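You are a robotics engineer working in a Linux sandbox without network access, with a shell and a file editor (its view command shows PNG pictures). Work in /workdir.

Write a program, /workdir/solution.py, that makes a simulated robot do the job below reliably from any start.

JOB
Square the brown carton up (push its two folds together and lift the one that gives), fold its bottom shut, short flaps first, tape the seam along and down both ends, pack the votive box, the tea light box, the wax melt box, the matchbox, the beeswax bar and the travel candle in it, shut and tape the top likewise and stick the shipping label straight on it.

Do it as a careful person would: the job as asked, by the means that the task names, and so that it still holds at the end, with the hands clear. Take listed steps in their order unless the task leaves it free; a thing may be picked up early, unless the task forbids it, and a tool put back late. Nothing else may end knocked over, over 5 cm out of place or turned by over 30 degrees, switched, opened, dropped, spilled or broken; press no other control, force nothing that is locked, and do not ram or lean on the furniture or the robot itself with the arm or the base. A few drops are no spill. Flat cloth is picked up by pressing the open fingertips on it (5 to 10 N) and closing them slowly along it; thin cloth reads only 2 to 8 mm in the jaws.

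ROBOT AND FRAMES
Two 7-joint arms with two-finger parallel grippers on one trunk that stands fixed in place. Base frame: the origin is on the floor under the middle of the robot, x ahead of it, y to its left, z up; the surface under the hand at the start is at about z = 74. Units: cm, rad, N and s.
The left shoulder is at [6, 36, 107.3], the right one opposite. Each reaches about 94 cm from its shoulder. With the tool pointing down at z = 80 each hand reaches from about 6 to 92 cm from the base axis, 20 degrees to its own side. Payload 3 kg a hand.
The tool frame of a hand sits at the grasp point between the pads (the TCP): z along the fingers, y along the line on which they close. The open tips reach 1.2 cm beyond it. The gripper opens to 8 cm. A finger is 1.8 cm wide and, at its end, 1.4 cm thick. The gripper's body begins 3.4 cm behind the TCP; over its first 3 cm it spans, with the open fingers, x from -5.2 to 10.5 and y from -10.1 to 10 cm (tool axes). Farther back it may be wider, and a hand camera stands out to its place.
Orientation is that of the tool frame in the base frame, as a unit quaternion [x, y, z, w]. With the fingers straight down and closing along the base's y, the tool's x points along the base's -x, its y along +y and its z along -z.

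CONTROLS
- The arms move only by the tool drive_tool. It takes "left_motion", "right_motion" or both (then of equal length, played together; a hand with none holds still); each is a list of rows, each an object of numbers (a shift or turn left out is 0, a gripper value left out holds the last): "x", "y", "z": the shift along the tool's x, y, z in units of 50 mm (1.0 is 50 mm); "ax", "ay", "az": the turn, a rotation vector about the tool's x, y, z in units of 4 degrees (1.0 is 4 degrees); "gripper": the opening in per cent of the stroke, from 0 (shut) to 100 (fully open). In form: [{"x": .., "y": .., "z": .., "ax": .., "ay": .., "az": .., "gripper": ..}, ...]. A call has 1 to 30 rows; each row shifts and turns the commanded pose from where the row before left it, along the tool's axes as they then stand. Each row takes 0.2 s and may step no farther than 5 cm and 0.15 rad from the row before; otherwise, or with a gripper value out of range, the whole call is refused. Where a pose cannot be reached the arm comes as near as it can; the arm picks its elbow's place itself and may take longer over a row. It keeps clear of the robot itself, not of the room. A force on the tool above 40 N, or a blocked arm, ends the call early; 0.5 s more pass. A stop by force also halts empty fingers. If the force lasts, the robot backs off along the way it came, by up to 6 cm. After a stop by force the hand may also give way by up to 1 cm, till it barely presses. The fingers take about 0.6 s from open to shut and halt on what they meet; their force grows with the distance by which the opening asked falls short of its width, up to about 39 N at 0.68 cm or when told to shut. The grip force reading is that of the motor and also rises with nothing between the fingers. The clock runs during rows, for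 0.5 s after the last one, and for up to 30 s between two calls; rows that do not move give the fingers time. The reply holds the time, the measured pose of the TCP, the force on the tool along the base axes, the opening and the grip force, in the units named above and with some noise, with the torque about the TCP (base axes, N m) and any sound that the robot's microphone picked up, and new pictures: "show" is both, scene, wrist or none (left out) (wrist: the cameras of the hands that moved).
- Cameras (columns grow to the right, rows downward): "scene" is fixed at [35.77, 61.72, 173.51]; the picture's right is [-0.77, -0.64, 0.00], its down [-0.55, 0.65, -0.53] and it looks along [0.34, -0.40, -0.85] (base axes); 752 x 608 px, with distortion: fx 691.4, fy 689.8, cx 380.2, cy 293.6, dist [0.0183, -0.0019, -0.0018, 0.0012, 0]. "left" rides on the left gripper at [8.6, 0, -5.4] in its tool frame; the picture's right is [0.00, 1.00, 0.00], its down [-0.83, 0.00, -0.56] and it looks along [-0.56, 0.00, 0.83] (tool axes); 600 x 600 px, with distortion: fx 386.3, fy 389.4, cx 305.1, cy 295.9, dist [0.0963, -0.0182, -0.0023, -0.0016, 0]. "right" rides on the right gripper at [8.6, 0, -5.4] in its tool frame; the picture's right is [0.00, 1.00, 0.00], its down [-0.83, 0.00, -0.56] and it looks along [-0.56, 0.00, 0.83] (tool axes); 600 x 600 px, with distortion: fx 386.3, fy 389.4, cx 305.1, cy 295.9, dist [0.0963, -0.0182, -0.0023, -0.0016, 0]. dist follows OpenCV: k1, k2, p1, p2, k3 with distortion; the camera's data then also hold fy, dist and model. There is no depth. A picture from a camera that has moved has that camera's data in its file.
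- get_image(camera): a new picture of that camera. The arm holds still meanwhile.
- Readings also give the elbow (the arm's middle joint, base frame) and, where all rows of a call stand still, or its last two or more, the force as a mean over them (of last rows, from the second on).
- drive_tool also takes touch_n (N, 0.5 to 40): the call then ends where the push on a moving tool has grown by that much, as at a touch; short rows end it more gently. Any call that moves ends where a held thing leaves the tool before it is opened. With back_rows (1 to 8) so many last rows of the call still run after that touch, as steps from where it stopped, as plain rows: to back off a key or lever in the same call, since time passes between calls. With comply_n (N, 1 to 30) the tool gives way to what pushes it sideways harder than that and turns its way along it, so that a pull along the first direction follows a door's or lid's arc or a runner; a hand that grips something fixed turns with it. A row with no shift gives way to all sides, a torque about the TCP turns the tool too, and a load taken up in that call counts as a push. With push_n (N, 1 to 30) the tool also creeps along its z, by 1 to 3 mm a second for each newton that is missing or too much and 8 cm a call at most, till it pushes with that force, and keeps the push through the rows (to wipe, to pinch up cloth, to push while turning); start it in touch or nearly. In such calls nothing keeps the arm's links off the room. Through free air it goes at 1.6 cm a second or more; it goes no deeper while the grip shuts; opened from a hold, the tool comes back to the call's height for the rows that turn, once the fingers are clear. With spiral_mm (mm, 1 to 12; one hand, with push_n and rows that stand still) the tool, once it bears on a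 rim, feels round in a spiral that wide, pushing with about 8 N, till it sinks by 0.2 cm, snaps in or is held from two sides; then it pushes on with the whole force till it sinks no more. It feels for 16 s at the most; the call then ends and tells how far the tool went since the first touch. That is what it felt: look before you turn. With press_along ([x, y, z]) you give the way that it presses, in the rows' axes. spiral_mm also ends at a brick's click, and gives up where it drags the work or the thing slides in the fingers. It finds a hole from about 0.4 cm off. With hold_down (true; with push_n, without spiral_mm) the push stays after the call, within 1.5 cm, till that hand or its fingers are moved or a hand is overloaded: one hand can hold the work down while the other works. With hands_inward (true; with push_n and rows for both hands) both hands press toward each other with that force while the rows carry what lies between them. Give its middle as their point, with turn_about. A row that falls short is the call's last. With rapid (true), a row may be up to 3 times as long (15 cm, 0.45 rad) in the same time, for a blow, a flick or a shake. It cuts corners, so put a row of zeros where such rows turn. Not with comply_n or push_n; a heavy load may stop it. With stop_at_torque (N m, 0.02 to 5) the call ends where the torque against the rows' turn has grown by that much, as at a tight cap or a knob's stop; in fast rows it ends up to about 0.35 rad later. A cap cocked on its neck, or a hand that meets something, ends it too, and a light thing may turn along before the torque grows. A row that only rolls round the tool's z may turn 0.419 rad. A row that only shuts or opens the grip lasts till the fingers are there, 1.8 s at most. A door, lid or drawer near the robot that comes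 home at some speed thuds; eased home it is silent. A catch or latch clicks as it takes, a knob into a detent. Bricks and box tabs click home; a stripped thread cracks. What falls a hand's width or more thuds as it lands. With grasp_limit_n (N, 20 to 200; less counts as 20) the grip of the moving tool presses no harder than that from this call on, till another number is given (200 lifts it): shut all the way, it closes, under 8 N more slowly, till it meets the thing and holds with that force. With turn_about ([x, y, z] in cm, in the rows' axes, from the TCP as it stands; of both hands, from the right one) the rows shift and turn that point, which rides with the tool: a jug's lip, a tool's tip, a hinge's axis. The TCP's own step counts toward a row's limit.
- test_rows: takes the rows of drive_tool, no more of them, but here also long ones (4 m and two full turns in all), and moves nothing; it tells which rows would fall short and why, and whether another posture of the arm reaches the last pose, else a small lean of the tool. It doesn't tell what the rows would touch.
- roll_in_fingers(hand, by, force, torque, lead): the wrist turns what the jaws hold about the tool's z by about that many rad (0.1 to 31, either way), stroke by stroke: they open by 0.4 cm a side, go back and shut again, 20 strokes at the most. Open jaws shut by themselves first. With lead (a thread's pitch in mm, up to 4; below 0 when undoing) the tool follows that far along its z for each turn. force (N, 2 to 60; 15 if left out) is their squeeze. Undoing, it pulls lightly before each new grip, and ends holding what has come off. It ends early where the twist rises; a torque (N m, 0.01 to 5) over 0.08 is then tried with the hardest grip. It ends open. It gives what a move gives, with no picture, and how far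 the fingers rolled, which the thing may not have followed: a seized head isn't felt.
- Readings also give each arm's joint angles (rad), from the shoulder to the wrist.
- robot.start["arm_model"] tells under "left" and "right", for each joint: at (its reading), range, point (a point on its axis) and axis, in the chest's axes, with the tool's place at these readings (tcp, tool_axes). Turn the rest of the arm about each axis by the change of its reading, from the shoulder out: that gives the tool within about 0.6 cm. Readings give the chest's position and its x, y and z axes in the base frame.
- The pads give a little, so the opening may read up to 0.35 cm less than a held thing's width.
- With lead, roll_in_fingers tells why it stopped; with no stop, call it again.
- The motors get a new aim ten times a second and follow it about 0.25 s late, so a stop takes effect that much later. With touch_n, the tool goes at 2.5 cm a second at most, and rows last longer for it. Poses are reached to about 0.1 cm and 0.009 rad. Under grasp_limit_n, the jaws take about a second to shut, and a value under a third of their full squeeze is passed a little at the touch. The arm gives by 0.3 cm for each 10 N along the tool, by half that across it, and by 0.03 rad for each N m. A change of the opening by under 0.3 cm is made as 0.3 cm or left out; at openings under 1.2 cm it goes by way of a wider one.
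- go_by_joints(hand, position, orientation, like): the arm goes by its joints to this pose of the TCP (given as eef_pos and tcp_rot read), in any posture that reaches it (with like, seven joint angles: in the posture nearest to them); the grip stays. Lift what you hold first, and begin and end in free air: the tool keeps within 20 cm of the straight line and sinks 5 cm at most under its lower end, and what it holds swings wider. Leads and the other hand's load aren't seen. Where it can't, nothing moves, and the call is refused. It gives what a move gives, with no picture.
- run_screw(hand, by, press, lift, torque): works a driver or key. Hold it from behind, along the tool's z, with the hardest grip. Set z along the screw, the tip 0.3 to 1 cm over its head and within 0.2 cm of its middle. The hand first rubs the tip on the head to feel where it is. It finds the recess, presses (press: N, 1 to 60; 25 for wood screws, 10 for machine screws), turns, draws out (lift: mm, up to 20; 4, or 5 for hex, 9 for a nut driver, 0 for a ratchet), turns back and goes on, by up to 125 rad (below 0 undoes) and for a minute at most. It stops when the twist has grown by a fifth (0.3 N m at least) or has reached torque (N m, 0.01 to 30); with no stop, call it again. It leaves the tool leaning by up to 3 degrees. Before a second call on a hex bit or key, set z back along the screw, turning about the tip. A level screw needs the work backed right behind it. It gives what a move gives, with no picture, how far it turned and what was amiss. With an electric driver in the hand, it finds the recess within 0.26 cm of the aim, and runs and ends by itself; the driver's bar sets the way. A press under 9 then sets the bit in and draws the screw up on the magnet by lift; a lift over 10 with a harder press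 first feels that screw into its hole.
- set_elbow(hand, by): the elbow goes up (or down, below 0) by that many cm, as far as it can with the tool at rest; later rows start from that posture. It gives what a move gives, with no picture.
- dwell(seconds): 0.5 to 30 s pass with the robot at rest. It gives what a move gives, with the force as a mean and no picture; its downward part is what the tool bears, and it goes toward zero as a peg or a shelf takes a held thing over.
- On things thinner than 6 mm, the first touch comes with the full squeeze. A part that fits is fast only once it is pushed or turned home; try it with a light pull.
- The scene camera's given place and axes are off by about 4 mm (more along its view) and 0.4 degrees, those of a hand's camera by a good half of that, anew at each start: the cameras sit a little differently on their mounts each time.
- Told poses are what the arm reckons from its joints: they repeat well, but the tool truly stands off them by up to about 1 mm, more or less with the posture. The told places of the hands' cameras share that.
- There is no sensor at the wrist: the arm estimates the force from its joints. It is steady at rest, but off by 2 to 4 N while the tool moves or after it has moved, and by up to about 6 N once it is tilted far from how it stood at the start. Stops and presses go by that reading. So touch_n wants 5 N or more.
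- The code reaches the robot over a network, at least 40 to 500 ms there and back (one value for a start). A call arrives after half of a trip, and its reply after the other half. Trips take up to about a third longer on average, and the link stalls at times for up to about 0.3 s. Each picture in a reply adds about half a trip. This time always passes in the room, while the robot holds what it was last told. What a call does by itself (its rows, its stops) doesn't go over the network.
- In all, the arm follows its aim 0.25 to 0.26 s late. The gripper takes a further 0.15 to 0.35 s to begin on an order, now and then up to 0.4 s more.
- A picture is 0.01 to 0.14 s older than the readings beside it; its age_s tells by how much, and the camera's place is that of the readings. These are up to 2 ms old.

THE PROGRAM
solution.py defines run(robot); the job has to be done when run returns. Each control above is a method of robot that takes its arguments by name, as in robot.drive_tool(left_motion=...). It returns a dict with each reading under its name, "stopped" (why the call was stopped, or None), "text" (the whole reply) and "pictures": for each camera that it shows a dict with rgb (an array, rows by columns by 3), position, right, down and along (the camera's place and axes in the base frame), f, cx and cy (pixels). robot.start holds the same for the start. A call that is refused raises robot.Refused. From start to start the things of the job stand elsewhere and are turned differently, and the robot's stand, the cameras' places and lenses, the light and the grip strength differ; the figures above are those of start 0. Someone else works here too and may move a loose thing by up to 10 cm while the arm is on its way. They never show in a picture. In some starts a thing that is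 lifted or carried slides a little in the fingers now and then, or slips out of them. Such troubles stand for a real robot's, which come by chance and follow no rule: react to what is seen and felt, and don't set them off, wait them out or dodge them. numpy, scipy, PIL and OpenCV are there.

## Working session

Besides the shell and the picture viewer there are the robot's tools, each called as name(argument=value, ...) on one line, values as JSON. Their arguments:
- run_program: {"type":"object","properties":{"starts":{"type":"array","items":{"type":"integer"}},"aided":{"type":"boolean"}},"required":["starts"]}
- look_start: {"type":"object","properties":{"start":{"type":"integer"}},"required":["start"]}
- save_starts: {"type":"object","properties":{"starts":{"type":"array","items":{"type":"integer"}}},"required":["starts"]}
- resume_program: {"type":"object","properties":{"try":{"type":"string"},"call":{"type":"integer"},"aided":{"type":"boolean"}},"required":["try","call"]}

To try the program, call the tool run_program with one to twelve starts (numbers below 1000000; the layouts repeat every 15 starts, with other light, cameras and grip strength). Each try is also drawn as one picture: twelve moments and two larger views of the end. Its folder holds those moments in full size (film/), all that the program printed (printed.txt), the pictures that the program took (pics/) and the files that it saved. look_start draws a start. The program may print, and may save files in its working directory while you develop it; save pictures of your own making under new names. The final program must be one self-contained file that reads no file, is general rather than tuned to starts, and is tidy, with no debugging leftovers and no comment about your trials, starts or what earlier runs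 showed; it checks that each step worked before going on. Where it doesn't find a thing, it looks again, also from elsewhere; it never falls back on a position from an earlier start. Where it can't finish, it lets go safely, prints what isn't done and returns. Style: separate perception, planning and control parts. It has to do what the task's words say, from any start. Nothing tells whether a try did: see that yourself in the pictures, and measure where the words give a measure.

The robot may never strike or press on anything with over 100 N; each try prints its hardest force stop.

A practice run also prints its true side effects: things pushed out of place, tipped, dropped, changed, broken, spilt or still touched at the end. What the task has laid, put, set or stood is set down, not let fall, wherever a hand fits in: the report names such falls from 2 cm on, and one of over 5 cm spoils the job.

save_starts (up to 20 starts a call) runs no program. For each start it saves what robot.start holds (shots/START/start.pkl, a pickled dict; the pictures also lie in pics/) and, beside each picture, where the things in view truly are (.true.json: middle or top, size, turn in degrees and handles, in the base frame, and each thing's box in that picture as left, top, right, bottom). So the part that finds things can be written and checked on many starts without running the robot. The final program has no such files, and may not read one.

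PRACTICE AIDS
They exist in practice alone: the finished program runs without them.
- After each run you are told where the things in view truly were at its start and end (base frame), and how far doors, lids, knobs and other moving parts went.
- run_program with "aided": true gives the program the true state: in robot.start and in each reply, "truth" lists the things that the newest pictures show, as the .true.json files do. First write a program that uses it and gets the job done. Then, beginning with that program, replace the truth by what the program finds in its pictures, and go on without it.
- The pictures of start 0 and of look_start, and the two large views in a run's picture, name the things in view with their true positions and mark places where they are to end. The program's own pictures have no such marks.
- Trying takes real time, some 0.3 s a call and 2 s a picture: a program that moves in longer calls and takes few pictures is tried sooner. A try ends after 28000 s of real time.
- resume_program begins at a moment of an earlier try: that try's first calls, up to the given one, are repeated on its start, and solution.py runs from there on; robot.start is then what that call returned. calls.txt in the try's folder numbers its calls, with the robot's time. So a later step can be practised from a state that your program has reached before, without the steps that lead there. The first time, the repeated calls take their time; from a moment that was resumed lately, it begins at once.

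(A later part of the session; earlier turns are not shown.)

run_program(starts=[0,1,2,3,5,7], aided=true)

```text
start 0: the program ran to its end; ended at 242 s after 165 calls; force stops 1, the hardest at 40 N; side effects: pc carton back is still touched; pc carton back bottom is still touched; picture: runs/103_start0/film.png
truly, at the start (base frame, cm): brown carton middle [65.7, 14.7, 74.2], turned -67.0 degrees; votive box middle [60.0, 33.2, 76.1], turned 134.0 degrees; brown carton inside top [61.6, 12.9, 82.3], turned -67.0 degrees; tea light box middle [83.7, 56.4, 75.7], turned -113.0 degrees; wax melt box middle [70.6, 45.7, 75.4], turned 22.0 degrees; matchbox middle [72.3, 35.0, 74.9], turned -101.0 degrees; beeswax bar middle [84.7, 29.0, 75.1], turned 24.0 degrees; travel candle middle [54.7, 49.6, 75.8], turned 47.0 degrees; shipping label middle [84.8, -36.6, 81.5], turned -86.0 degrees; brown carton back bottom flap middle [63.5, -3.6, 75.1], turned to 0.0 degrees (shut 90.0, open 0.0); brown carton back wall middle [72.0, 0.0, 75.1], turned to 178.0 degrees (shut 90.0, open 0.0); brown carton front bottom flap middle [57.3, 11.1, 74.2], turned to 0.0 degrees (shut 90.0, open 0.0); brown carton left bottom flap middle [56.5, 14.0, 74.8], turned to 0.0 degrees (shut 90.0, open 0.0); brown carton back top flap middle [80.4, 3.5, 75.1], turned to 0.0 degrees (shut 90.0, open 0.0); brown carton left wall middle [64.5, 17.4, 74.8], turned to 2.0 degrees (shut 90.0, open 0.0); red tape gun middle [80.3, -19.6, 76.9], turned -4.0 degrees
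truly, at the end (base frame, cm): brown carton middle [36.7, 16.7, 6.2], turned -167.0 degrees; votive box middle [60.0, 33.2, 76.1], turned 134.0 degrees; tea light box middle [83.7, 56.4, 75.7], turned -113.0 degrees; wax melt box middle [70.6, 45.7, 75.4], turned 22.0 degrees; matchbox middle [72.3, 35.0, 74.9], turned -101.0 degrees; beeswax bar middle [84.7, 29.0, 75.1], turned 24.0 degrees; travel candle middle [54.7, 49.6, 75.8], turned 47.0 degrees; shipping label middle [84.8, -36.6, 81.5], turned -86.0 degrees
truly, parts that move: brown carton back bottom flap turns from 90 (shut) to 0 (open) degrees: 0 at the start, 0 to 0 on the way, 0 at the end; brown carton back wall turns from 90 (shut) to 0 (open) degrees: 178 at the start, 123.1 to 178 on the way, 123.1 at the end; brown carton front bottom flap turns from 90 (shut) to 0 (open) degrees: 0 at the start, 0 to 0 on the way, 0 at the end; brown carton left bottom flap turns from 90 (shut) to 0 (open) degrees: 0 at the start, 0 to 0 on the way, 0 at the end; brown carton back top flap turns from 90 (shut) to 0 (open) degrees: 0 at the start, 0 to 0 on the way, 0 at the end; brown carton left wall turns from 90 (shut) to 0 (open) degrees: 2 at the start, 2 to 56.9 on the way, 56.9 at the end; brown carton right bottom flap turns from 90 (shut) to 0 (open) degrees: -0 at the start, -0 to -0 on the way, -0 at the end; brown carton left top flap turns from 90 (shut) to 0 (open) degrees: 0 at the start, 0 to 0 on the way, 0 at the end
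Trying again: stopped in row 7 (left hand): the force on the tool passed its limit at 40 N (the readings are from after the stop); the commanded pose is now the measured one
Trying again: the carton is not where or as it should be
Trying again: the carton is not where or as it should be
Trying again: the carton is not where or as it should be
Trying again: the carton is not where or as it should be
Trying again: the carton is not where or as it should be
Trying again: the carton is not where or as it should be
Trying again: the carton is not where or as it should be
Trying again: the carton is not where or as it should be
Trying again: the carton is not where or as it should be

start 1: the program ran to its end; ended at 278 s after 162 calls; force stops 9, the hardest at 45 N; side effects: pc matches is still touched; picture: runs/103_start1/film.png
truly, at the start (base frame, cm): brown carton middle [73.0, 18.0, 74.2], turned -90.0 degrees; votive box middle [73.2, 57.1, 76.1], turned 25.0 degrees; brown carton inside top [68.5, 18.0, 82.3], turned -90.0 degrees; tea light box middle [73.5, 46.4, 75.7], turned -29.0 degrees; wax melt box middle [85.4, 47.4, 75.4], turned -173.0 degrees; matchbox middle [67.3, 34.0, 74.9], turned -155.0 degrees; beeswax bar middle [86.1, 36.8, 75.1], turned -153.0 degrees; travel candle middle [65.2, 56.2, 75.8], turned 12.0 degrees; shipping label middle [77.5, -34.0, 81.5], turned -90.0 degrees; red tape gun middle [73.9, -19.1, 76.9], turned 10.0 degrees; brown carton right bottom flap middle [64.3, -1.0, 74.5], turned to -0.0 degrees (shut 90.0, open 0.0); brown carton right wall middle [73.0, -1.0, 74.5], turned to 2.0 degrees (shut 90.0, open 0.0); brown carton back bottom flap middle [63.9, 2.0, 75.1], turned to 0.0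 degrees (shut 90.0, open 0.0); brown carton back wall middle [73.0, 2.0, 75.1], turned to 178.0 degrees (shut 90.0, open 0.0); brown carton right top flap middle [81.7, -1.0, 74.5], turned to -0.0 degrees (shut 90.0, open 0.0); brown carton back top flap middle [82.1, 2.0, 75.1], turned to 0.0 degrees (shut 90.0, open 0.0)
truly, at the end (base frame, cm): brown carton middle [61.5, 17.9, 74.2], turned -90.0 degrees; votive box middle [73.2, 57.1, 76.1], turned 25.0 degrees; brown carton inside top [57.0, 17.8, 82.3], turned -90.0 degrees; tea light box middle [73.5, 46.4, 75.7], turned -29.0 degrees; wax melt box middle [85.4, 47.4, 75.4], turned -173.0 degrees; matchbox middle [60.8, 32.3, 74.9], turned -156.0 degrees; beeswax bar middle [86.1, 36.8, 75.1], turned -153.0 degrees; shipping label middle [77.5, -34.0, 81.5], turned -90.0 degrees; brown carton right wall middle [61.6, -1.2, 74.5], turned to 2.0 degrees (shut 90.0, open 0.0); brown carton left wall middle [61.5, 20.9, 74.8], turned to 2.0 degrees (shut 90.0, open 0.0); brown carton back wall middle [61.6, 1.9, 75.1], turned to 178.0 degrees (shut 90.0, open 0.0); brown carton right top flap middle [70.3, -1.1, 74.5], turned to -0.0 degrees (shut 90.0, open 0.0); brown carton left bottom flap middle [52.8, 20.8, 74.8], turned to 0.0 degrees (shut 90.0, open 0.0); brown carton right bottom flap middle [52.8, -1.2, 74.5], turned to -0.0 degrees (shut 90.0, open 0.0); brown carton left top flap middle [70.2, 20.9, 74.8], turned to 0.0 degrees (shut 90.0, open 0.0); brown carton back top flap middle [70.7, 1.9, 75.1], turned to 0.0 degrees (shut 90.0, open 0.0)
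truly, parts that move: brown carton right bottom flap turns from 90 (shut) to 0 (open) degrees: -0 at the start, -0 to -0 on the way, -0 at the end; brown carton right wall turns from 90 (shut) to 0 (open) degrees: 2 at the start, 2 to 2 on the way, 2 at the end; brown carton back bottom flap turns from 90 (shut) to 0 (open) degrees: 0 at the start, 0 to 0 on the way, 0 at the end; brown carton back wall turns from 90 (shut) to 0 (open) degrees: 178 at the start, 178 to 178 on the way, 178 at the end; brown carton right top flap turns from 90 (shut) to 0 (open) degrees: -0 at the start, -0 to -0 on the way, -0 at the end; brown carton back top flap turns from 90 (shut) to 0 (open) degrees: 0 at the start, 0 to 0 on the way, 0 at the end; brown carton left bottom flap turns from 90 (shut) to 0 (open) degrees: 0 at the start, 0 to 0 on the way, 0 at the end; brown carton front bottom flap turns from 90 (shut) to 0 (open) degrees: 0 at the start, 0 to 0 on the way, 0 at the end
Trying again: stopped in row 6 (left hand): the force on the tool passed its limit at 42 N (the readings are from after the stop); the commanded pose is now the measured one
Trying again: stopped in row 5 (left hand): the force on the tool passed its limit at 42 N (the readings are from after the stop); the commanded pose is now the measured one
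Trying again: stopped in row 5 (left hand): the force on the tool passed its limit at 40 N (the readings are from after the stop); the commanded pose is now the measured one
Trying again: stopped in row 6 (left hand): the force on the tool passed its limit at 42 N (the readings are from after the stop); the commanded pose is now the measured one
Trying again: stopped in row 6 (left hand): the force on the tool passed its limit at 41 N (the readings are from after the stop); the commanded pose is now the measured one
Trying again: stopped in row 5 (left hand): the force on the tool passed its limit at 45 N (the readings are from after the stop); the commanded pose is now the measured one
Trying again: stopped in row 5 (left hand): the force on the tool passed its limit at 42 N (the readings are from after the stop); the commanded pose is now the measured one
Trying again: stopped in row 6 (left hand): the force on the tool passed its limit at 42 N (the readings are from after the stop); the commanded pose is now the measured one

start 2: the program ran to its end; ended at 359 s after 189 calls; force stops 0; side effects: none; picture: runs/103_start2/film.png
truly, at the start (base frame, cm): brown carton middle [68.4, 16.9, 74.2], turned -76.0 degrees; votive box middle [72.4, 55.6, 76.1], turned 105.0 degrees; brown carton inside top [64.1, 15.8, 82.3], turned -76.0 degrees; tea light box middle [83.7, 33.5, 75.7], turned 95.0 degrees; wax melt box middle [77.0, 46.0, 75.4], turned -102.0 degrees; matchbox middle [86.3, 49.3, 74.9], turned -145.0 degrees; beeswax bar middle [73.1, 35.5, 75.1], turned -20.0 degrees; travel candle middle [59.3, 40.7, 75.8], turned -84.0 degrees; shipping label middle [76.7, -35.9, 81.5], turned -87.0 degrees; brown carton back bottom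 flap middle [63.4, -0.8, 75.1], turned to 0.0 degrees (shut 90.0, open 0.0); brown carton front bottom flap middle [59.5, 14.7, 74.2], turned to 0.0 degrees (shut 90.0, open 0.0); brown carton back wall middle [72.2, 1.4, 75.1], turned to 178.0 degrees (shut 90.0, open 0.0); brown carton left bottom flap middle [59.2, 17.7, 74.8], turned to 0.0 degrees (shut 90.0, open 0.0); brown carton left wall middle [67.7, 19.8, 74.8], turned to 2.0 degrees (shut 90.0, open 0.0); red tape gun middle [74.2, -17.2, 76.9], turned 14.0 degrees; brown carton back top flap middle [81.1, 3.5, 75.1], turned to 0.0 degrees (shut 90.0, open 0.0)
truly, at the end (base frame, cm): brown carton middle [62.3, 16.6, 87.1], turned 172.0 degrees; votive box middle [72.4, 55.6, 76.1], turned 105.0 degrees; tea light box middle [83.7, 33.5, 75.7], turned 95.0 degrees; wax melt box middle [77.0, 46.0, 75.4], turned -102.0 degrees; matchbox middle [86.3, 49.3, 74.9], turned -145.0 degrees; beeswax bar middle [73.1, 35.5, 75.1], turned -21.0 degrees; travel candle middle [59.3, 40.7, 75.8], turned -84.0 degrees; shipping label middle [76.7, -35.9, 81.5], turned -87.0 degrees; brown carton left bottom flap middle [68.2, 7.6, 92.0], turned to 88.2 degrees (shut 90.0, open 0.0); brown carton back bottom flap middle [60.3, 3.6, 94.7], turned to 52.8 degrees (shut 90.0, open 0.0); brown carton left wall middle [72.2, 7.0, 87.1], turned to 88.8 degrees (shut 90.0, open 0.0); brown carton back wall middle [59.9, 0.4, 87.1], turned to 91.2 degrees (shut 90.0, open 0.0); brown carton front bottom flap middle [61.9, 13.4, 94.7], turned to 52.8 degrees (shut 90.0, open 0.0); brown carton left top flap middle [72.2, 7.0, 78.4], turned to 0.0 degrees (shut 90.0, open 0.0); red tape gun middle [81.4, 14.4, 78.9], turned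 -110.0 degrees; brown carton right bottom flap middle [54.0, 9.4, 92.0], turned to 88.2 degrees (shut 90.0, open 0.0)
truly, parts that move: brown carton back bottom flap turns from 90 (shut) to 0 (open) degrees: 0 at the start, -2.6 to 90.3 on the way, 52.8 at the end; brown carton front bottom flap turns from 90 (shut) to 0 (open) degrees: 0 at the start, -1.5 to 90.3 on the way, 52.8 at the end; brown carton back wall turns from 90 (shut) to 0 (open) degrees: 178 at the start, 45 to 178 on the way, 91.2 at the end; brown carton left bottom flap turns from 90 (shut) to 0 (open) degrees: 0 at the start, 0 to 118.9 on the way, 88.2 at the end; brown carton left wall turns from 90 (shut) to 0 (open) degrees: 2 at the start, 2 to 109.5 on the way, 88.8 at the end; brown carton back top flap turns from 90 (shut) to 0 (open) degrees: 0 at the start, 0 to 0.8 on the way, 0.8 at the end; brown carton right bottom flap turns from 90 (shut) to 0 (open) degrees: -0 at the start, -0 to 119.7 on the way, 88.2 at the end; brown carton left top flap turns from 90 (shut) to 0 (open) degrees: 0 at the start, 0 to 0 on the way, 0 at the end
Trying again: forced drop
Could not put it back: the gun has slipped out of the fingers
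Trying again: the tape gun cannot be found

start 3: the program ran to its end; ended at 395 s after 188 calls; force stops 0; side effects: none; picture: runs/103_start3/film.png
truly, at the start (base frame, cm): brown carton middle [71.1, 8.8, 74.2], turned -81.0 degrees; votive box middle [60.5, 31.1, 76.1], turned 55.0 degrees; brown carton inside top [66.7, 8.1, 82.3], turned -81.0 degrees; tea light box middle [79.3, 29.5, 75.7], turned -174.0 degrees; wax melt box middle [82.7, 50.9, 75.4], turned -12.0 degrees; matchbox middle [78.5, 40.7, 74.9], turned 83.0 degrees; beeswax bar middle [89.4, 19.3, 75.1], turned -179.0 degrees; travel candle middle [63.3, 45.2, 75.8], turned -115.0 degrees; shipping label middle [72.3, -44.7, 81.5], turned -94.0 degrees; brown carton back bottom flap middle [64.7, -8.4, 75.1], turned to 0.0 degrees (shut 90.0, open 0.0); brown carton left bottom flap middle [62.0, 10.4, 74.8], turned to 0.0 degrees (shut 90.0, open 0.0); brown carton back wall middle [73.7, -7.0, 75.1], turned to 178.0 degrees (shut 90.0, open 0.0); brown carton front bottom flap middle [62.1, 7.3, 74.2], turned to 0.0 degrees (shut 90.0, open 0.0); brown carton left wall middle [70.6, 11.8, 74.8], turned to 2.0 degrees (shut 90.0, open 0.0); red tape gun middle [80.8, -26.3, 76.9], turned 10.0 degrees; brown carton back top flap middle [82.7, -5.5, 75.1], turned to 0.0 degrees (shut 90.0, open 0.0)
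truly, at the end (base frame, cm): brown carton middle [63.1, 15.6, 87.1], turned 173.0 degrees; votive box middle [60.5, 31.1, 76.1], turned 55.0 degrees; tea light box middle [79.3, 29.5, 75.7], turned -174.0 degrees; wax melt box middle [82.7, 50.9, 75.4], turned -12.0 degrees; matchbox middle [78.5, 40.7, 74.9], turned 83.0 degrees; beeswax bar middle [89.4, 19.3, 75.1], turned -179.0 degrees; travel candle middle [63.3, 45.2, 75.8], turned -115.0 degrees; shipping label middle [72.3, -44.7, 81.5], turned -94.0 degrees; brown carton left bottom flap middle [69.0, 6.7, 91.9], turned to 88.4 degrees (shut 90.0, open 0.0); brown carton back bottom flap middle [61.1, 2.6, 94.7], turned to 52.9 degrees (shut 90.0, open 0.0); brown carton left wall middle [73.0, 6.1, 87.1], turned to 88.6 degrees (shut 90.0, open 0.0); red tape gun middle [85.5, -4.1, 78.9], turned -98.0 degrees; brown carton back wall middle [60.7, -0.6, 87.1], turned to 91.4 degrees (shut 90.0, open 0.0); brown carton front bottom flap middle [62.7, 12.4, 94.7], turned to 52.8 degrees (shut 90.0, open 0.0); brown carton left top flap middle [73.0, 6.1, 78.4], turned to 0.0 degrees (shut 90.0, open 0.0); brown carton right bottom flap middle [54.8, 8.3, 91.9], turned to 88.4 degrees (shut 90.0, open 0.0)
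truly, parts that move: brown carton back bottom flap turns from 90 (shut) to 0 (open) degrees: 0 at the start, -2.6 to 90.3 on the way, 52.9 at the end; brown carton left bottom flap turns from 90 (shut) to 0 (open) degrees: 0 at the start, 0 to 113 on the way, 88.4 at the end; brown carton back wall turns from 90 (shut) to 0 (open) degrees: 178 at the start, 45 to 178 on the way, 91.4 at the end; brown carton front bottom flap turns from 90 (shut) to 0 (open) degrees: 0 at the start, -1.5 to 90.3 on the way, 52.8 at the end; brown carton left wall turns from 90 (shut) to 0 (open) degrees: 2 at the start, 2 to 108.7 on the way, 88.6 at the end; brown carton back top flap turns from 90 (shut) to 0 (open) degrees: 0 at the start, 0 to 1.1 on the way, 1.1 at the end; brown carton right bottom flap turns from 90 (shut) to 0 (open) degrees: -0 at the start, -0 to 116.2 on the way, 88.4 at the end; brown carton left top flap turns from 90 (shut) to 0 (open) degrees: 0 at the start, 0 to 0 on the way, 0 at the end
Trying again: forced drop
Could not put it back: the gun has slipped out of the fingers
Trying again: the tape gun cannot be found

start 5: the program ran to its end; ended at 356 s after 185 calls; force stops 0; side effects: none; picture: runs/103_start5/film.png
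truly, at the start (base frame, cm): brown carton middle [73.0, 18.0, 74.2], turned -90.0 degrees; votive box middle [61.6, 35.3, 76.1], turned 82.0 degrees; brown carton inside top [68.5, 18.0, 82.3], turned -90.0 degrees; tea light box middle [67.4, 52.5, 75.7], turned 165.0 degrees; wax melt box middle [83.0, 57.3, 75.4], turned -156.0 degrees; matchbox middle [76.6, 33.6, 74.9], turned -75.0 degrees; beeswax bar middle [91.4, 19.4, 75.1], turned -45.0 degrees; travel candle middle [56.2, 49.1, 75.8], turned -73.0 degrees; shipping label middle [77.5, -34.0, 81.5], turned -90.0 degrees; brown carton back bottom flap middle [63.9, 2.0, 75.1], turned to 0.0 degrees (shut 90.0, open 0.0); brown carton right bottom flap middle [64.3, -1.0, 74.5], turned to -0.0 degrees (shut 90.0, open 0.0); brown carton back wall middle [73.0, 2.0, 75.1], turned to 178.0 degrees (shut 90.0, open 0.0); red tape gun middle [73.9, -19.1, 76.9], turned 10.0 degrees; brown carton front bottom flap middle [63.9, 18.0, 74.2], turned to 0.0 degrees (shut 90.0, open 0.0); brown carton left bottom flap middle [64.3, 21.0, 74.8], turned to 0.0 degrees (shut 90.0, open 0.0); brown carton back top flap middle [82.1, 2.0, 75.1], turned to 0.0 degrees (shut 90.0, open 0.0)
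truly, at the end (base frame, cm): brown carton middle [62.8, 15.7, 87.1], turned 175.0 degrees; votive box middle [61.6, 35.3, 76.1], turned 82.0 degrees; tea light box middle [67.4, 52.5, 75.7], turned 165.0 degrees; wax melt box middle [83.0, 57.3, 75.4], turned -156.0 degrees; matchbox middle [76.6, 33.6, 74.9], turned -75.0 degrees; beeswax bar middle [91.5, 19.5, 75.1], turned -47.0 degrees; travel candle middle [56.2, 49.1, 75.8], turned -73.0 degrees; shipping label middle [77.5, -34.0, 81.5], turned -90.0 degrees; brown carton left bottom flap middle [68.9, 7.1, 91.9], turned to 88.8 degrees (shut 90.0, open 0.0); brown carton back bottom flap middle [61.1, 2.7, 94.7], turned to 53.1 degrees (shut 90.0, open 0.0); brown carton left wall middle [73.0, 6.6, 87.1], turned to 87.7 degrees (shut 90.0, open 0.0); brown carton back wall middle [60.8, -0.6, 87.1], turned to 92.3 degrees (shut 90.0, open 0.0); brown carton front bottom flap middle [62.6, 12.4, 94.7], turned to 53.1 degrees (shut 90.0, open 0.0); red tape gun middle [87.3, 5.8, 78.9], turned -86.0 degrees; brown carton left top flap middle [73.0, 6.6, 78.4], turned to -0.0 degrees (shut 90.0, open 0.0); brown carton right bottom flap middle [54.7, 8.0, 91.9], turned to 88.8 degrees (shut 90.0, open 0.0)
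truly, parts that move: brown carton back bottom flap turns from 90 (shut) to 0 (open) degrees: 0 at the start, -3.1 to 90.3 on the way, 53.1 at the end; brown carton right bottom flap turns from 90 (shut) to 0 (open) degrees: -0 at the start, -0 to 116.2 on the way, 88.8 at the end; brown carton back wall turns from 90 (shut) to 0 (open) degrees: 178 at the start, 45 to 178 on the way, 92.3 at the end; brown carton front bottom flap turns from 90 (shut) to 0 (open) degrees: 0 at the start, -1.5 to 90.3 on the way, 53.1 at the end; brown carton left bottom flap turns from 90 (shut) to 0 (open) degrees: 0 at the start, -0.4 to 113.9 on the way, 88.8 at the end; brown carton back top flap turns from 90 (shut) to 0 (open) degrees: 0 at the start, -1.3 to 0.8 on the way, 0.8 at the end; brown carton left wall turns from 90 (shut) to 0 (open) degrees: 2 at the start, 2 to 106.2 on the way, 87.7 at the end; brown carton right wall turns from 90 (shut) to 0 (open) degrees: 2 at the start, 2 to 135 on the way, 87.7 at the end
Trying again: forced drop
Could not put it back: the gun has slipped out of the fingers
Trying again: the tape gun cannot be found

start 7: the program ran to its end; ended at 345 s after 190 calls; force stops 0; side effects: none; picture: runs/103_start7/film.png
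truly, at the start (base frame, cm): brown carton middle [68.2, 5.9, 74.2], turned -83.0 degrees; votive box middle [71.0, 35.7, 76.1], turned -68.0 degrees; brown carton inside top [63.8, 5.4, 82.3], turned -83.0 degrees; tea light box middle [63.8, 48.0, 75.7], turned 78.0 degrees; wax melt box middle [67.8, 24.4, 75.4], turned 171.0 degrees; matchbox middle [57.9, 35.2, 74.9], turned 123.0 degrees; beeswax bar middle [85.5, 29.7, 75.1], turned -145.0 degrees; travel candle middle [86.0, 17.8, 75.8], turned 178.0 degrees; shipping label middle [77.3, -46.3, 81.5], turned -115.0 degrees; brown carton back bottom flap middle [61.0, -11.0, 75.1], turned to 0.0 degrees (shut 90.0, open 0.0); brown carton back wall middle [70.0, -10.0, 75.1], turned to 178.0 degrees (shut 90.0, open 0.0); brown carton front bottom flap middle [59.1, 4.8, 74.2], turned to 0.0 degrees (shut 90.0, open 0.0); brown carton left bottom flap middle [59.2, 7.9, 74.8], turned to 0.0 degrees (shut 90.0, open 0.0); brown carton left wall middle [67.9, 8.9, 74.8], turned to 2.0 degrees (shut 90.0, open 0.0); red tape gun middle [73.4, -29.6, 76.9], turned 4.0 degrees; brown carton back top flap middle [79.1, -8.9, 75.1], turned to 0.0 degrees (shut 90.0, open 0.0)
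truly, at the end (base frame, cm): brown carton middle [63.0, 15.6, 87.1], turned 173.0 degrees; votive box middle [71.0, 35.7, 76.1], turned -68.0 degrees; tea light box middle [63.8, 48.0, 75.7], turned 78.0 degrees; wax melt box middle [67.8, 24.6, 75.4], turned 174.0 degrees; matchbox middle [57.9, 35.2, 74.9], turned 123.0 degrees; beeswax bar middle [85.5, 29.7, 75.1], turned -145.0 degrees; travel candle middle [86.0, 17.8, 75.8], turned 178.0 degrees; shipping label middle [77.3, -46.3, 81.5], turned -115.0 degrees; brown carton left bottom flap middle [68.8, 6.7, 91.9], turned to 88.8 degrees (shut 90.0, open 0.0); brown carton back bottom flap middle [60.8, 2.7, 94.7], turned to 53.0 degrees (shut 90.0, open 0.0); brown carton left wall middle [72.8, 6.1, 87.1], turned to 87.8 degrees (shut 90.0, open 0.0); brown carton back wall middle [60.3, -0.6, 87.1], turned to 92.2 degrees (shut 90.0, open 0.0); brown carton front bottom flap middle [62.6, 12.4, 94.7], turned to 53.0 degrees (shut 90.0, open 0.0); brown carton left top flap middle [72.8, 6.1, 78.4], turned to -0.0 degrees (shut 90.0, open 0.0); brown carton right bottom flap middle [54.6, 8.3, 91.9], turned to 88.8 degrees (shut 90.0, open 0.0); brown carton back top flap middle [60.4, -0.5, 78.0], turned to 1.0 degrees (shut 90.0, open 0.0)
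truly, parts that move: brown carton back bottom flap turns from 90 (shut) to 0 (open) degrees: 0 at the start, -2.7 to 90.3 on the way, 53 at the end; brown carton back wall turns from 90 (shut) to 0 (open) degrees: 178 at the start, 45 to 178 on the way, 92.2 at the end; brown carton front bottom flap turns from 90 (shut) to 0 (open) degrees: 0 at the start, -1.5 to 90.3 on the way, 53 at the end; brown carton left bottom flap turns from 90 (shut) to 0 (open) degrees: 0 at the start, 0 to 112.7 on the way, 88.8 at the end; brown carton left wall turns from 90 (shut) to 0 (open) degrees: 2 at the start, 2 to 108.7 on the way, 87.8 at the end; brown carton back top flap turns from 90 (shut) to 0 (open) degrees: 0 at the start, 0 to 1 on the way, 1 at the end; brown carton left top flap turns from 90 (shut) to 0 (open) degrees: 0 at the start, 0 to 0 on the way, -0 at the end; brown carton right bottom flap turns from 90 (shut) to 0 (open) degrees: -0 at the start, -0 to 116.9 on the way, 88.8 at the end
Trying again: forced drop
Could not put it back: the gun has slipped out of the fingers
Trying again: the tape gun cannot be found
```

```bash
cd /workdir/dev; ./lg 103 | cut -c1-1100; sed -n 215,262p d_control.py
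```

```text
== 103_start0
end 68.0; !26 raise_fold: stopped in row 7 (left hand): F 40 N;  FAILED@26 stopped in row 7 (left hand): the force on the tool passed its limit a open_up:2170 open_folds:1370 raise_fold:1353 press:1271 move:1263;  L[60.6,26.8,75.3]F[-2,4,2]w0.0 R[75.9,-8.9,80.6]F[2,-3,0]w0.0; C@37 q0.14 72.4,-5.9,83,92 e24.9,-21.1,160,35; C@41 q0.18 74.1,-6.1,69,71; C@45 q0.14 63.5,9.4,-8,94;  FAILED@45 the carton is not where or as it should be open_up:2157;  L[63.6,26.1,108.4]F[1,-1,0]w8.0 R[63.7,-11.6,108.4]F[1,1,1]w8.0; C@49 q0.30 41.4,-12.1,46,86; C@53 q0.22 70.9,-2.9,96,87; C@57 q0.13 63.8,9.8,-9,89;  FAILED@57 the carton is not where or as it should be square:2176 persist:1995 open_up:2157;  L[63.6,26.0,108.4]F[0,0,0]w8.0 R[63.6,-11.6,108.4]F[1,2,-1]w8.0; C@61 q0.14 64.8,-8.9,58,71; C@65 q0.15 63.3,-8.3,44,69; C@69 q0.15 64.7,10.0,2,86;  FAILED@69 the carton is not where or as it should be open_up:2157;  L[63.6,26.0,108.4]F[0,-1,0]w8.0 R[63.7,-11.6,108.4]F[0,0,1]w8.0; C@73 q0.14 65.1,-9.0,60,74; C@77 q0.17 69.9,-2.5,98,86; C@81 q0.29 37.0,-15.3,15,72;  FAILED@81 the carton is not where or as i

== 103_start1
end 67.5; drag [-12.   0.]; !29 open_folds<open_up: stopped in row 6 (left hand): F 42 N;  FAILED@29 stopped in row 6 (left hand): the force on the tool passed its limit a open_up:2170 open_folds:1363;  L[61.4,31.1,77.1]F[2,2,1]w0.1 R[62.0,-11.1,75.5]F[-1,1,2]w0.0; !45 open_folds<open_up: stopped in row 5 (left hand): F 42 N;  FAILED@45 stopped in row 5 (left hand): the force on the tool passed its limit a open_up:2170 open_folds:1363;  L[61.4,31.0,77.0]F[-1,1,8]w0.0 R[62.1,-11.0,75.4]F[1,-2,2]w0.0; !62 open_folds<open_up: stopped in row 5 (left hand): F 40 N;  FAILED@62 stopped in row 5 (left hand): the force on the tool passed its limit a square:2176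 persist:1995 open_up:2170 open_folds:1363;  L[61.4,31.0,77.1]F[-1,2,4]w0.7 R[62.0,-11.0,75.5]F[0,-1,3]w0.0; !80 open_folds<open_up: stopped in row 6 (left hand): F 42 N;  FAILED@80 stopped in row 6 (left hand): the force on the tool passed its limit a open_up:2170 open_folds:1363;  L[61.4,31.0,77.1]F[0,-1,1]w0.0 R[62.1,-11.1,75.6]F[-1,-1,1]w0.0; !96 open_folds<open_up: stopped in row 6 (left hand): F 41 N;  FAILED@96 stopped in row 6 (

== 103_start2
end 67.5; drag [-8.  3.]; C51 65,-3,12 s44; sunk0.32; slid-0.1,-0.0; C75 66,-5,13 s81; C79 66,-5,13 s81; C96 62,9,0 s80;  [96] shut: C100 62,9,0 s80;  DROP 8/14 [ 79.   1. 102.];  FAILED@151 forced drop start_tape:2280;  L[59.9,8.8,93.8]F[-3,2,26]w8.0 R[78.8,-2.4,104.0]F[-2,0,1]w0.0;  FAILED@151 the gun has slipped out of the fingers put_gun_back:2269;  L[59.9,8.8,93.8]F[-3,2,26]w8.0 R[78.8,-2.4,104.0]F[-2,0,1]w0.0; gun@159 unseen; gun@161 unseen; gun@163 unseen; gun@165 unseen; gun q0.35; LOST [];  FAILED@167 the tape gun cannot be found shut_and_tape:2292 persist:1988 start_tape:2277 pick_gun:2251 tidy:2431 tidy_gun:2242 find_gun:2421;  L[59.9,8.8,93.8]F[-2,2,25]w8.0 R[78.7,-8.2,105.0]F[0,0,1]w8.0; gun@177 unseen; gun@179 unseen; gun@181 unseen; gun@183 unseen; gun e-1.8,1.2,-21 q0.41; gun@187 unseen; LOST [(array([81.4, 14.4, 78.9]), -110.0)]; EXIT; 

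== 103_start3
end 57.5; drag [0. 3.]; C49 73,-5,9 s43; sunk0.27; sunk0.76; slid-0.1,-0.1; C74 73,-8,9 s82; C78 73,-8,9 s82; ~C98 63,8,0 s81;  [98] shut: C102 63,8,0 s81;  DROP 3/15 [80. -7. 93.];  FAILED@150 forced drop start_tape:2280;  L[61.0,7.8,93.8]F[-4,3,25]w7.9 R[79.1,-9.6,95.3]F[0,1,-1]w0.0;  FAILED@150 the gun has slipped out of the fingers put_gun_back:2269;  L[61.0,7.8,93.8]F[-4,3,25]w7.9 R[79.1,-9.6,95.3]F[0,1,-1]w0.0; gun q0.02; gun q0.04; gun q0.03; gun q0.04; gun q0.38; LOST [];  FAILED@166 the tape gun cannot be found shut_and_tape:2292 persist:1988 start_tape:2277 pick_gun:2251 tidy:2431 tidy_gun:2242 find_gun:2421;  L[61.0,7.8,93.8]F[-4,4,25]w7.9 R[78.7,-8.3,105.1]F[0,2,0]w8.0; gun q0.02; gun q0.06; gun q0.03; gun q0.04; gun e3.1,2.1,6 q0.35; gun e3.0,-21.8,-13 q0.02; LOST [(array([85.5, -4.1, 78.9]), -98.0)]; EXIT; 

== 103_start5
end 67.5; drag [-12.  -2.]; C50 62,-6,0 s41; sunk0.31; slid-0.0,0.0; C74 62,-9,1 s81; C78 62,-9,1 s81; C95 63,8,1 s80;  [95] shut: C99 63,8,1 s80;  DROP 9/15 [ 81.   1. 102.];  FAILED@147 forced drop start_tape:2280;  L[61.1,7.6,93.8]F[-5,2,25]w7.9 R[80.4,-2.2,103.8]F[-2,-2,1]w0.0;  FAILED@147 the gun has slipped out of the fingers put_gun_back:2269;  L[61.1,7.6,93.8]F[-5,2,25]w7.9 R[80.4,-2.2,103.8]F[-2,-2,1]w0.0; gun q0.01; gun q0.02; gun q0.03; gun q0.03; gun@163 unseen; LOST [];  FAILED@163 the tape gun cannot be found shut_and_tape:2292 persist:1988 start_tape:2277 pick_gun:2251 tidy:2431 tidy_gun:2242 find_gun:2421;  L[61.1,7.6,93.8]F[-4,2,25]w7.9 R[78.7,-8.2,105.0]F[-1,-1,0]w8.0; gun q0.01; gun q0.02; gun q0.42; gun q0.03; gun@181 unseen; gun@183 unseen; LOST [(array([87.3,  5.8, 78.9]), -86.0)]; EXIT; 

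== 103_start7
end 57.5; drag [-8.  2.]; C52 63,-10,7 s43; sunk0.33; slid-0.1,-0.0; C77 63,-13,7 s80; C81 63,-13,6 s80; C98 63,8,0 s80;  [98] shut: C102 63,8,0 s80; ~ DROP 12/16 [ 81.   2. 103.];  FAILED@152 forced drop start_tape:2280;  L[60.6,7.7,93.8]F[-4,4,26]w8.0 R[80.2,-2.0,104.6]F[0,2,-3]w0.0;  FAILED@152 the gun has slipped out of the fingers put_gun_back:2269;  L[60.6,7.7,93.8]F[-4,4,26]w8.0 R[80.2,-2.0,104.6]F[0,2,-3]w0.0; gun@160 unseen; gun@162 unseen; gun@164 unseen; gun q0.00; gun q0.40; LOST [];  FAILED@168 the tape gun cannot be found shut_and_tape:2292 persist:1988 start_tape:2277 pick_gun:2251 tidy:2431 tidy_gun:2242 find_gun:2421;  L[60.6,7.7,93.8]F[-4,4,24]w8.0 R[78.7,-8.3,105.1]F[0,0,1]w8.0; gun@178 unseen; gun@180 unseen; gun@182 unseen; gun q0.00; gun q0.44; gun q0.46; LOST []; EXIT; 

                      for tilt in sweep(0, 28, 4)])
    arms.move(RIGHT, *map(at_fold, sweep(50, 92, 2)))
    arms.move(RIGHT, *map(at_fold, sweep(92, 46, 3)))
    arms.drive({LEFT: [arms.aim[LEFT].shifted(2 * across + 6 * Z)], RIGHT: [arms.aim[RIGHT].shifted(6 * Z - 3 * across)]}, step=2)


def set_creases(arms, carton, lane, confirm):
    """Take the raised fold far over to the left, so that the walls spring back to square."""
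    across, brace = carton.across, brace_pose(carton).shifted(lane * carton.axis)
    carton = carton.shifted(lane * carton.axis - 0.2 * across)

    def arc(start, end, sink):
        return [hook_pose(carton, skew, sink) for skew in sweep(start, end, 2.5)]

    def pressed(start, end, force):
        off = arms.aim[RIGHT].p - hook_pose(carton, start).p
        arms.press(RIGHT, [pose.shifted(off) for pose in arc(start, end, 0)], force, -Z)

    # The walls give at a touch, so the one fingertip first presses them down a little: then the other is sure to be under the fold.
    first = carton.skew - 9
    hook = hook_pose(carton, first, 0.4)
    arms.swing({LEFT: [brace.shifted(22 * Z + 3 * across), brace.shifted(8 * Z + 2 * across)],
                RIGHT: [hook.shifted(16 * Z - 1.5 * across), hook.shifted(10 * Z - 1.5 * across)]})
    confirm()
    arms.drive({LEFT: [brace.shifted(0.3 * Z + 1.5 * across)], RIGHT: [hook.shifted(4 * Z - 1.2 * across)]}, step=2)
    arms.move(LEFT, brace, step=0.4)
    arms.move(RIGHT, hook.shifted(-1.2 * across), hook.shifted(-0.3 * across), step=0.5)
    arms.move(RIGHT, *[hook_pose(carton, skew, 0.4 - 0.3 * ramp(skew, first, first + 15)) for skew in sweep(first, 78, 2.5)])
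    arms.press(RIGHT, [arms.aim[RIGHT]] * 6, 22, -Z)
    arms.shift(LEFT, 2.0 * across + 0.3 * Z, step=0.5)
    pressed(78, 94, 22)
    summit = arms.aim[RIGHT].p[2] + SHORT * (1 - sin(94))
    arms.move(LEFT, *[arms.aim[LEFT].shifted(by) for by in (2 * across + 6 * Z, 12 * across + 14 * Z, 24 * across + 26 * Z - 6 * X)])
    # Unbraced, the carton may slide under the push; how far the fold has sunk tells how far it has really gone over.
    for _ in range(5):
        pressed(94, 100, 22)
        sunk = summit - arms.aim[RIGHT].p[2]
        say(f"sunk{sunk:.2f}")  #D
        if sunk > 0.3:
            break
    else:
        raise Failed("the carton slides instead of folding over")
    skew = min(90 + math.degrees(math.acos(1 - sunk / SHORT)), 118)
    say(f"slid{(arms.aim[RIGHT].p - hook_pose(carton, skew).p) @ across:.1f},{(arms.aim[RIGHT].p - hook_pose(carton, skew).p)[2]:.1f}")  #D
    off = arms.aim[RIGHT].p - hook_pose(carton, skew).p
    carton, high = carton.shifted(off @ across * across), max(off[2] - 0.2, 0)
    arms.move(RIGHT, *arc(skew, 120, 0.1 - high), *arc(120, 137, -high))
    arms.move(RIGHT, *arc(137, 110, -high), *arc(110, 95, -0.2 - high))
```

View /workdir/runs/103_start0/film.png

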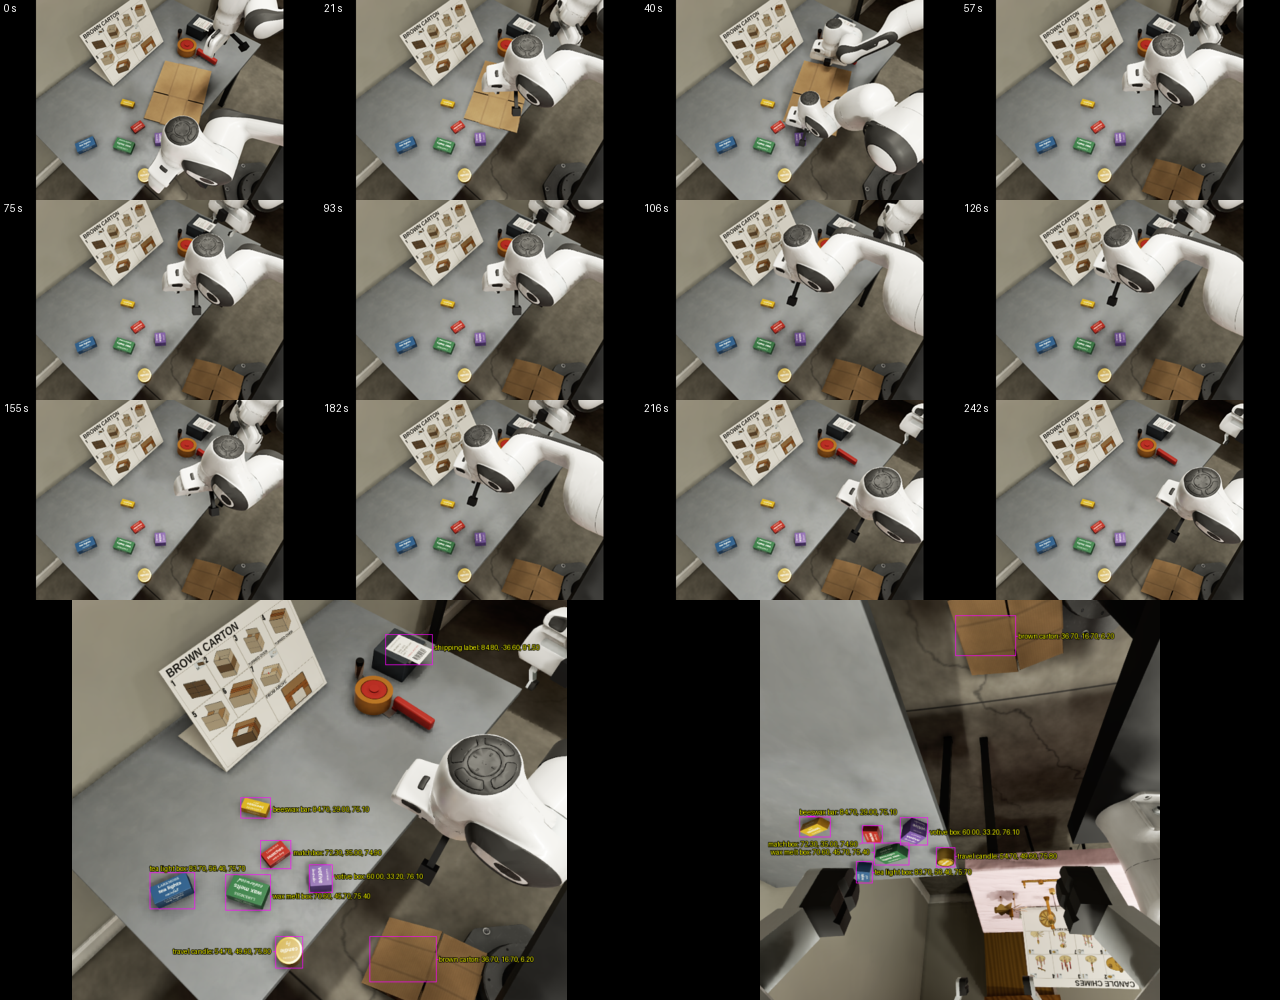

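View /workdir/runs/103_start1/film.png

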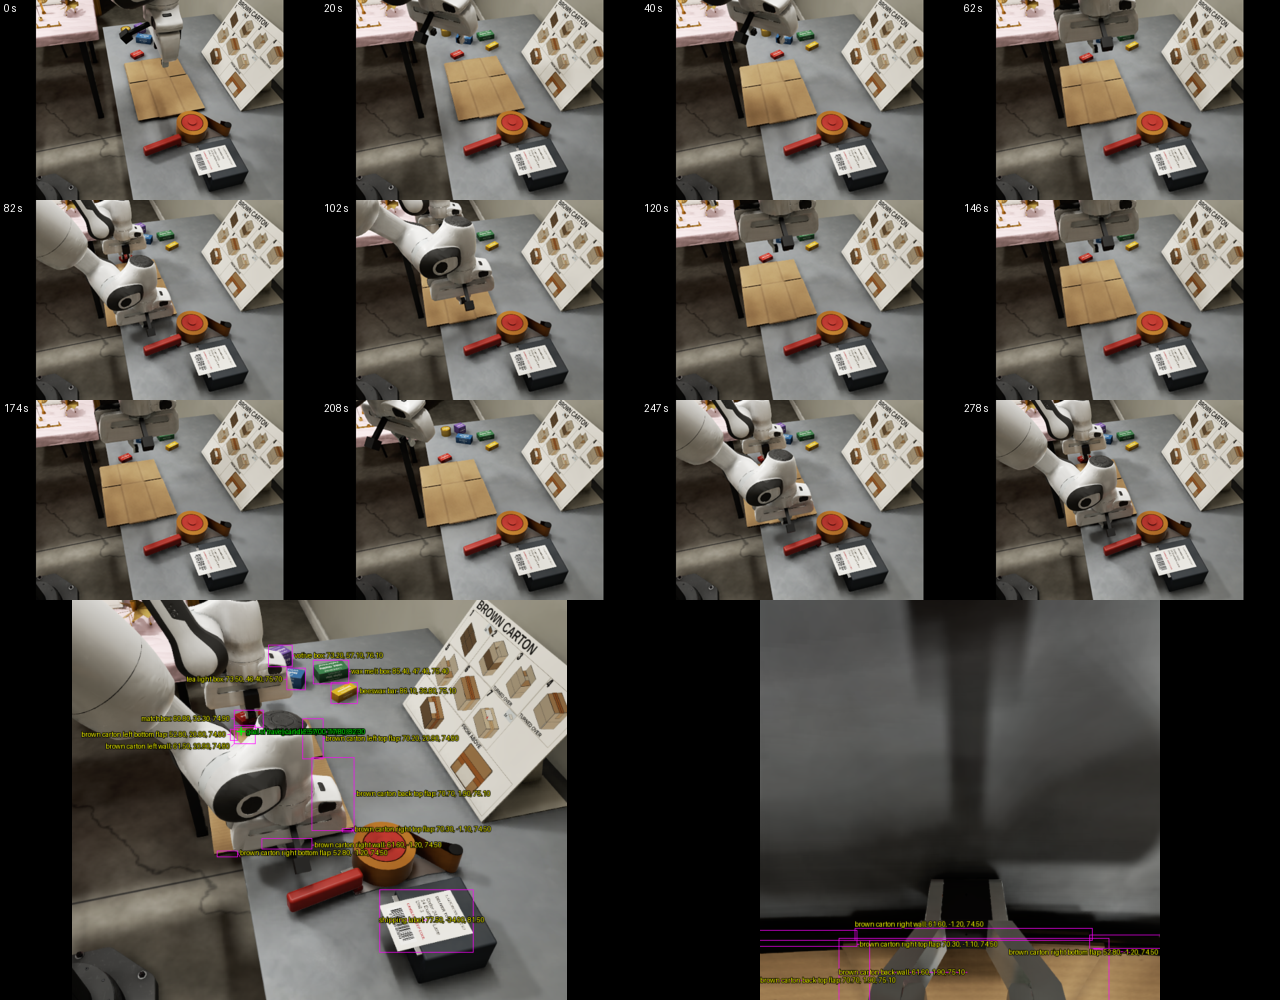

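```bash
cd /workdir/runs; sed -n '1368,1371p' 103_start0/solution.py; sed -n '18,38p' 103_start0/calls.txt; ls 103_start0/film; grep -c "" 103_start0/log.txt; grep -l "raise_fold: \|open_folds" */log.txt | tr '\n' ' '; grep -o "![0-9]* [a-z_<]*\(raise_fold\|open_folds\)[^;]*" */log.txt | cut -c1-170; cd ../dev; sed -n 84,172p c_plan.py
```

```text
        arms.press(RIGHT, [arms.aim[RIGHT].shifted(2 * Z)], 29, across, step=0.15)
        skew = 8.5
    raise_fold(skew, max(skew + 2, 22), 16)
    raise_fold(max(skew + 2, 22), 46, 9)
18 28.1 s drive_tool
19 28.3 s get_image
20 28.6 s get_image
21 30.1 s drive_tool
22 32.0 s drive_tool
23 33.5 s drive_tool
24 36.5 s drive_tool
25 40.0 s drive_tool
26 42.2 s drive_tool
27 43.3 s drive_tool
28 44.8 s drive_tool
29 46.0 s drive_tool
30 47.5 s drive_tool
31 49.8 s drive_tool
32 51.2 s go_by_joints
33 52.6 s drive_tool
34 52.8 s get_image
35 55.5 s go_by_joints
36 57.4 s drive_tool
37 57.5 s get_image
38 61.2 s go_by_joints
00_0s.png
01_21s.png
02_40s.png
03_57s.png
04_75s.png
05_93s.png
06_106s.png
07_126s.png
08_155s.png
09_182s.png
10_216s.png
11_242s.png
11
062_start0/log.txt 062_start2/log.txt 066_start19/log.txt 071_start25/log.txt 103_start0/log.txt 103_start1/log.txt 062_start0/log.txt:!34 raise_fold<open_folds: stopped in row 15 (right hand): the force on the tool passed its limit at 42 N (the readings are from after the stop)
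062_start2/log.txt:!62 raise_fold<open_folds: stopped in row 14 (right hand): the force on the tool passed its limit at 43 N (the readings are from after the stop)
066_start19/log.txt:!57 open_folds<open_up: stopped in row 16 (left hand): the force on the tool passed its limit at 40 N (the readings are from after the stop)
071_start25/log.txt:!62 open_folds<open_up: stopped in row 4 (left hand): the force on the tool passed its limit at 40 N (the readings are from after the stop)
103_start0/log.txt:!26 raise_fold: stopped in row 7 (left hand): the force on the tool passed its limit at 40 N (the readings are from after the stop)
103_start1/log.txt:!29 open_folds<open_up: stopped in row 6 (left hand): the force on the tool passed its limit at 42 N (the readings are from after the stop)
103_start1/log.txt:!45 open_folds<open_up: stopped in row 5 (left hand): the force on the tool passed its limit at 42 N (the readings are from after the stop)
103_start1/log.txt:!62 open_folds<open_up: stopped in row 5 (left hand): the force on the tool passed its limit at 40 N (the readings are from after the stop)
103_start1/log.txt:!80 open_folds<open_up: stopped in row 6 (left hand): the force on the tool passed its limit at 42 N (the readings are from after the stop)
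103_start1/log.txt:!96 open_folds<open_up: stopped in row 6 (left hand): the force on the tool passed its limit at 41 N (the readings are from after the stop)
103_start1/log.txt:!112 open_folds<open_up: stopped in row 5 (left hand): the force on the tool passed its limit at 45 N (the readings are from after the stop)
103_start1/log.txt:!128 open_folds<open_up: stopped in row 5 (left hand): the force on the tool passed its limit at 42 N (the readings are from after the stop)
103_start1/log.txt:!145 open_folds<open_up: stopped in row 6 (left hand): the force on the tool passed its limit at 42 N (the readings are from after the stop)
103_start1/log.txt:!162 open_folds<open_up: stopped in row 2 (left hand): the force on the tool passed its limit at 41 N (the readings are from after the stop)

def gap(points, others):
    return float(cKDTree(points).query(others)[0].min(initial=99))


def hand_gap(pose, jaw, points):
    """The least distance from the hand's parts to any of the points."""
    boxes, local = hand_boxes(jaw), pose.local(points)
    local = local[np.linalg.norm(local, axis=1) < 20]
    beyond = np.maximum(boxes[:, :1] - local, local - boxes[:, 1:])
    return float((np.linalg.norm(np.maximum(beyond, 0), axis=2) + np.minimum(beyond.max(axis=2), 0)).min(initial=99))


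def wrist_gap(hand, pose, points):
    """The least distance from the wrist and the forearm to any of the points."""
    wrist, inner = pose.at(0, 0, -21), forearm_end(hand, pose)
    back = unit(SHOULDER[hand] - inner)
    return min(float(np.linalg.norm(points - centre, axis=1).min(initial=99)) - radius
               for centre, radius in ((pose.at(0, 0, -14), 5), (wrist, 6), (inner, 7.5), (inner + 10 * back, 6), (inner + 20 * back, 5)))


def fold_fingers(carton, lane):
    """Both shut hands outside the folds of the nearly flat carton, `lane` along the tube from its middle."""
    axis, across, low = carton.axis, carton.across, TABLE + TIP + 0.1
    left, right = carton.hinge + lane * axis + (LONG + 1.7) * across, carton.fold(carton.skew) + lane * axis - 1.7 * across
    return {LEFT: Pose([*left[:2], low], tool_axes(-Z, across), 0),
            RIGHT: Pose([*right[:2], max(low + 0.05, right[2] - 0.4)], tool_axes(-Z, -across), 0)}


def plan_lane(carton, obstacles):
    """Where along the folds the fingers have most room: (merit, room, lane)."""
    choices = []
    for lane in np.arange(-3, 3.1, 1.0):
        room = min(min(hand_gap(pose, 0, obstacles), spare_reach(hand, pose), 1.2) for hand, pose in fold_fingers(carton, lane).items())
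        choices.append((room - abs(lane) / 15, room, lane))
    return max(choices)


def plan_drag(carton, obstacles):
    """The shift of the flat carton that leaves room for the fingers at both folds."""
    tree, body, choices = cKDTree(obstacles), cloud(carton.parts()), []
    present = tree.query(body)[0].min()
    for by in (left * Y - back * X for back in range(0, 13, 2) for left in range(-4, 5)):
        if carton.hinge[0] + by[0] > 60 or not by[0]:
            free = min(tree.query(body + share * by, distance_upper_bound=2)[0].min() for share in (0.5, 1))
            choices.append((plan_lane(carton.shifted(by), obstacles)[0] + min(free - min(present, 1), 0) - np.linalg.norm(by) / 40, by))
    return max(choices, key=lambda choice: choice[0])[1]


def brace_pose(carton):
    """The left fingers against the left fold, the hand leaning away from the wall that rises there."""
    corner = carton.hinge + (LONG - 0.4 + 0.5 * ramp(carton.skew, 45, 85)) * carton.across + 0.7 * Z
    return Pose.placing([-0.9, 0, TIP], corner, rot(carton.axis, -28) @ tool_axes(-Z, carton.across), 0)


def hook_pose(carton, skew, sink=0.0):
    """The right hand over the raised fold: one fingertip on the back wall, the other outside the right wall."""
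    across, tilt, half = carton.across, 20, 2.0
    fingers, closing = sin(tilt) * across - cos(tilt) * Z, cos(tilt) * across + sin(tilt) * Z
    inner, outer, fold = TIP * fingers + half * closing, TIP * fingers - half * closing, carton.fold(skew)
    height = fold[2] + CARD - sink - inner[2]
    drop = fold[2] - (height + outer[2])
    by_tip = (drop * cos(skew) - CARD) / sin(skew)
    by_pad = (drop + CARD / 2) * sin(tilt) / cos(tilt) - CARD * sin(skew)
    return Pose(fold * [1, 1, 0] + (min(by_tip, by_pad) - outer @ across) * across + height * Z, tool_axes(fingers, -carton.axis), 2 * half)


def brace_room(carton, lane, obstacles):
    brace = brace_pose(carton).shifted(lane * carton.axis)
    return min(hand_gap(brace.shifted(out * carton.across), 0, obstacles) for out in (0, 2))


def plan_creasing_lane(carton, obstacles):
    """Where along the tube the one hand has room to brace it, and the other can reach over."""
    def merit(lane):
        reach = spare_reach(RIGHT, hook_pose(carton, 137).shifted(lane * carton.axis))
        return min(brace_room(carton, lane, obstacles), 0.8) + min(reach, 0.8) - abs(lane) / 10

    return max((-3, -2, -1, 0, 1, 2, 3), key=merit)


def plan_opening_shift(carton, lane, obstacles):
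    """Where to slide the half-open carton, so that the right arm can take its fold all the way over."""
    choices = []
    for back in range(0, 11):
        for right in range(2, 15):
            by = -back * X - right * carton.across
            moved = carton.shifted(by, 35)
            room = min(gap(cloud(moved.parts() + moved.shifted(0, 137).parts()), obstacles), brace_room(moved, lane, obstacles))
```

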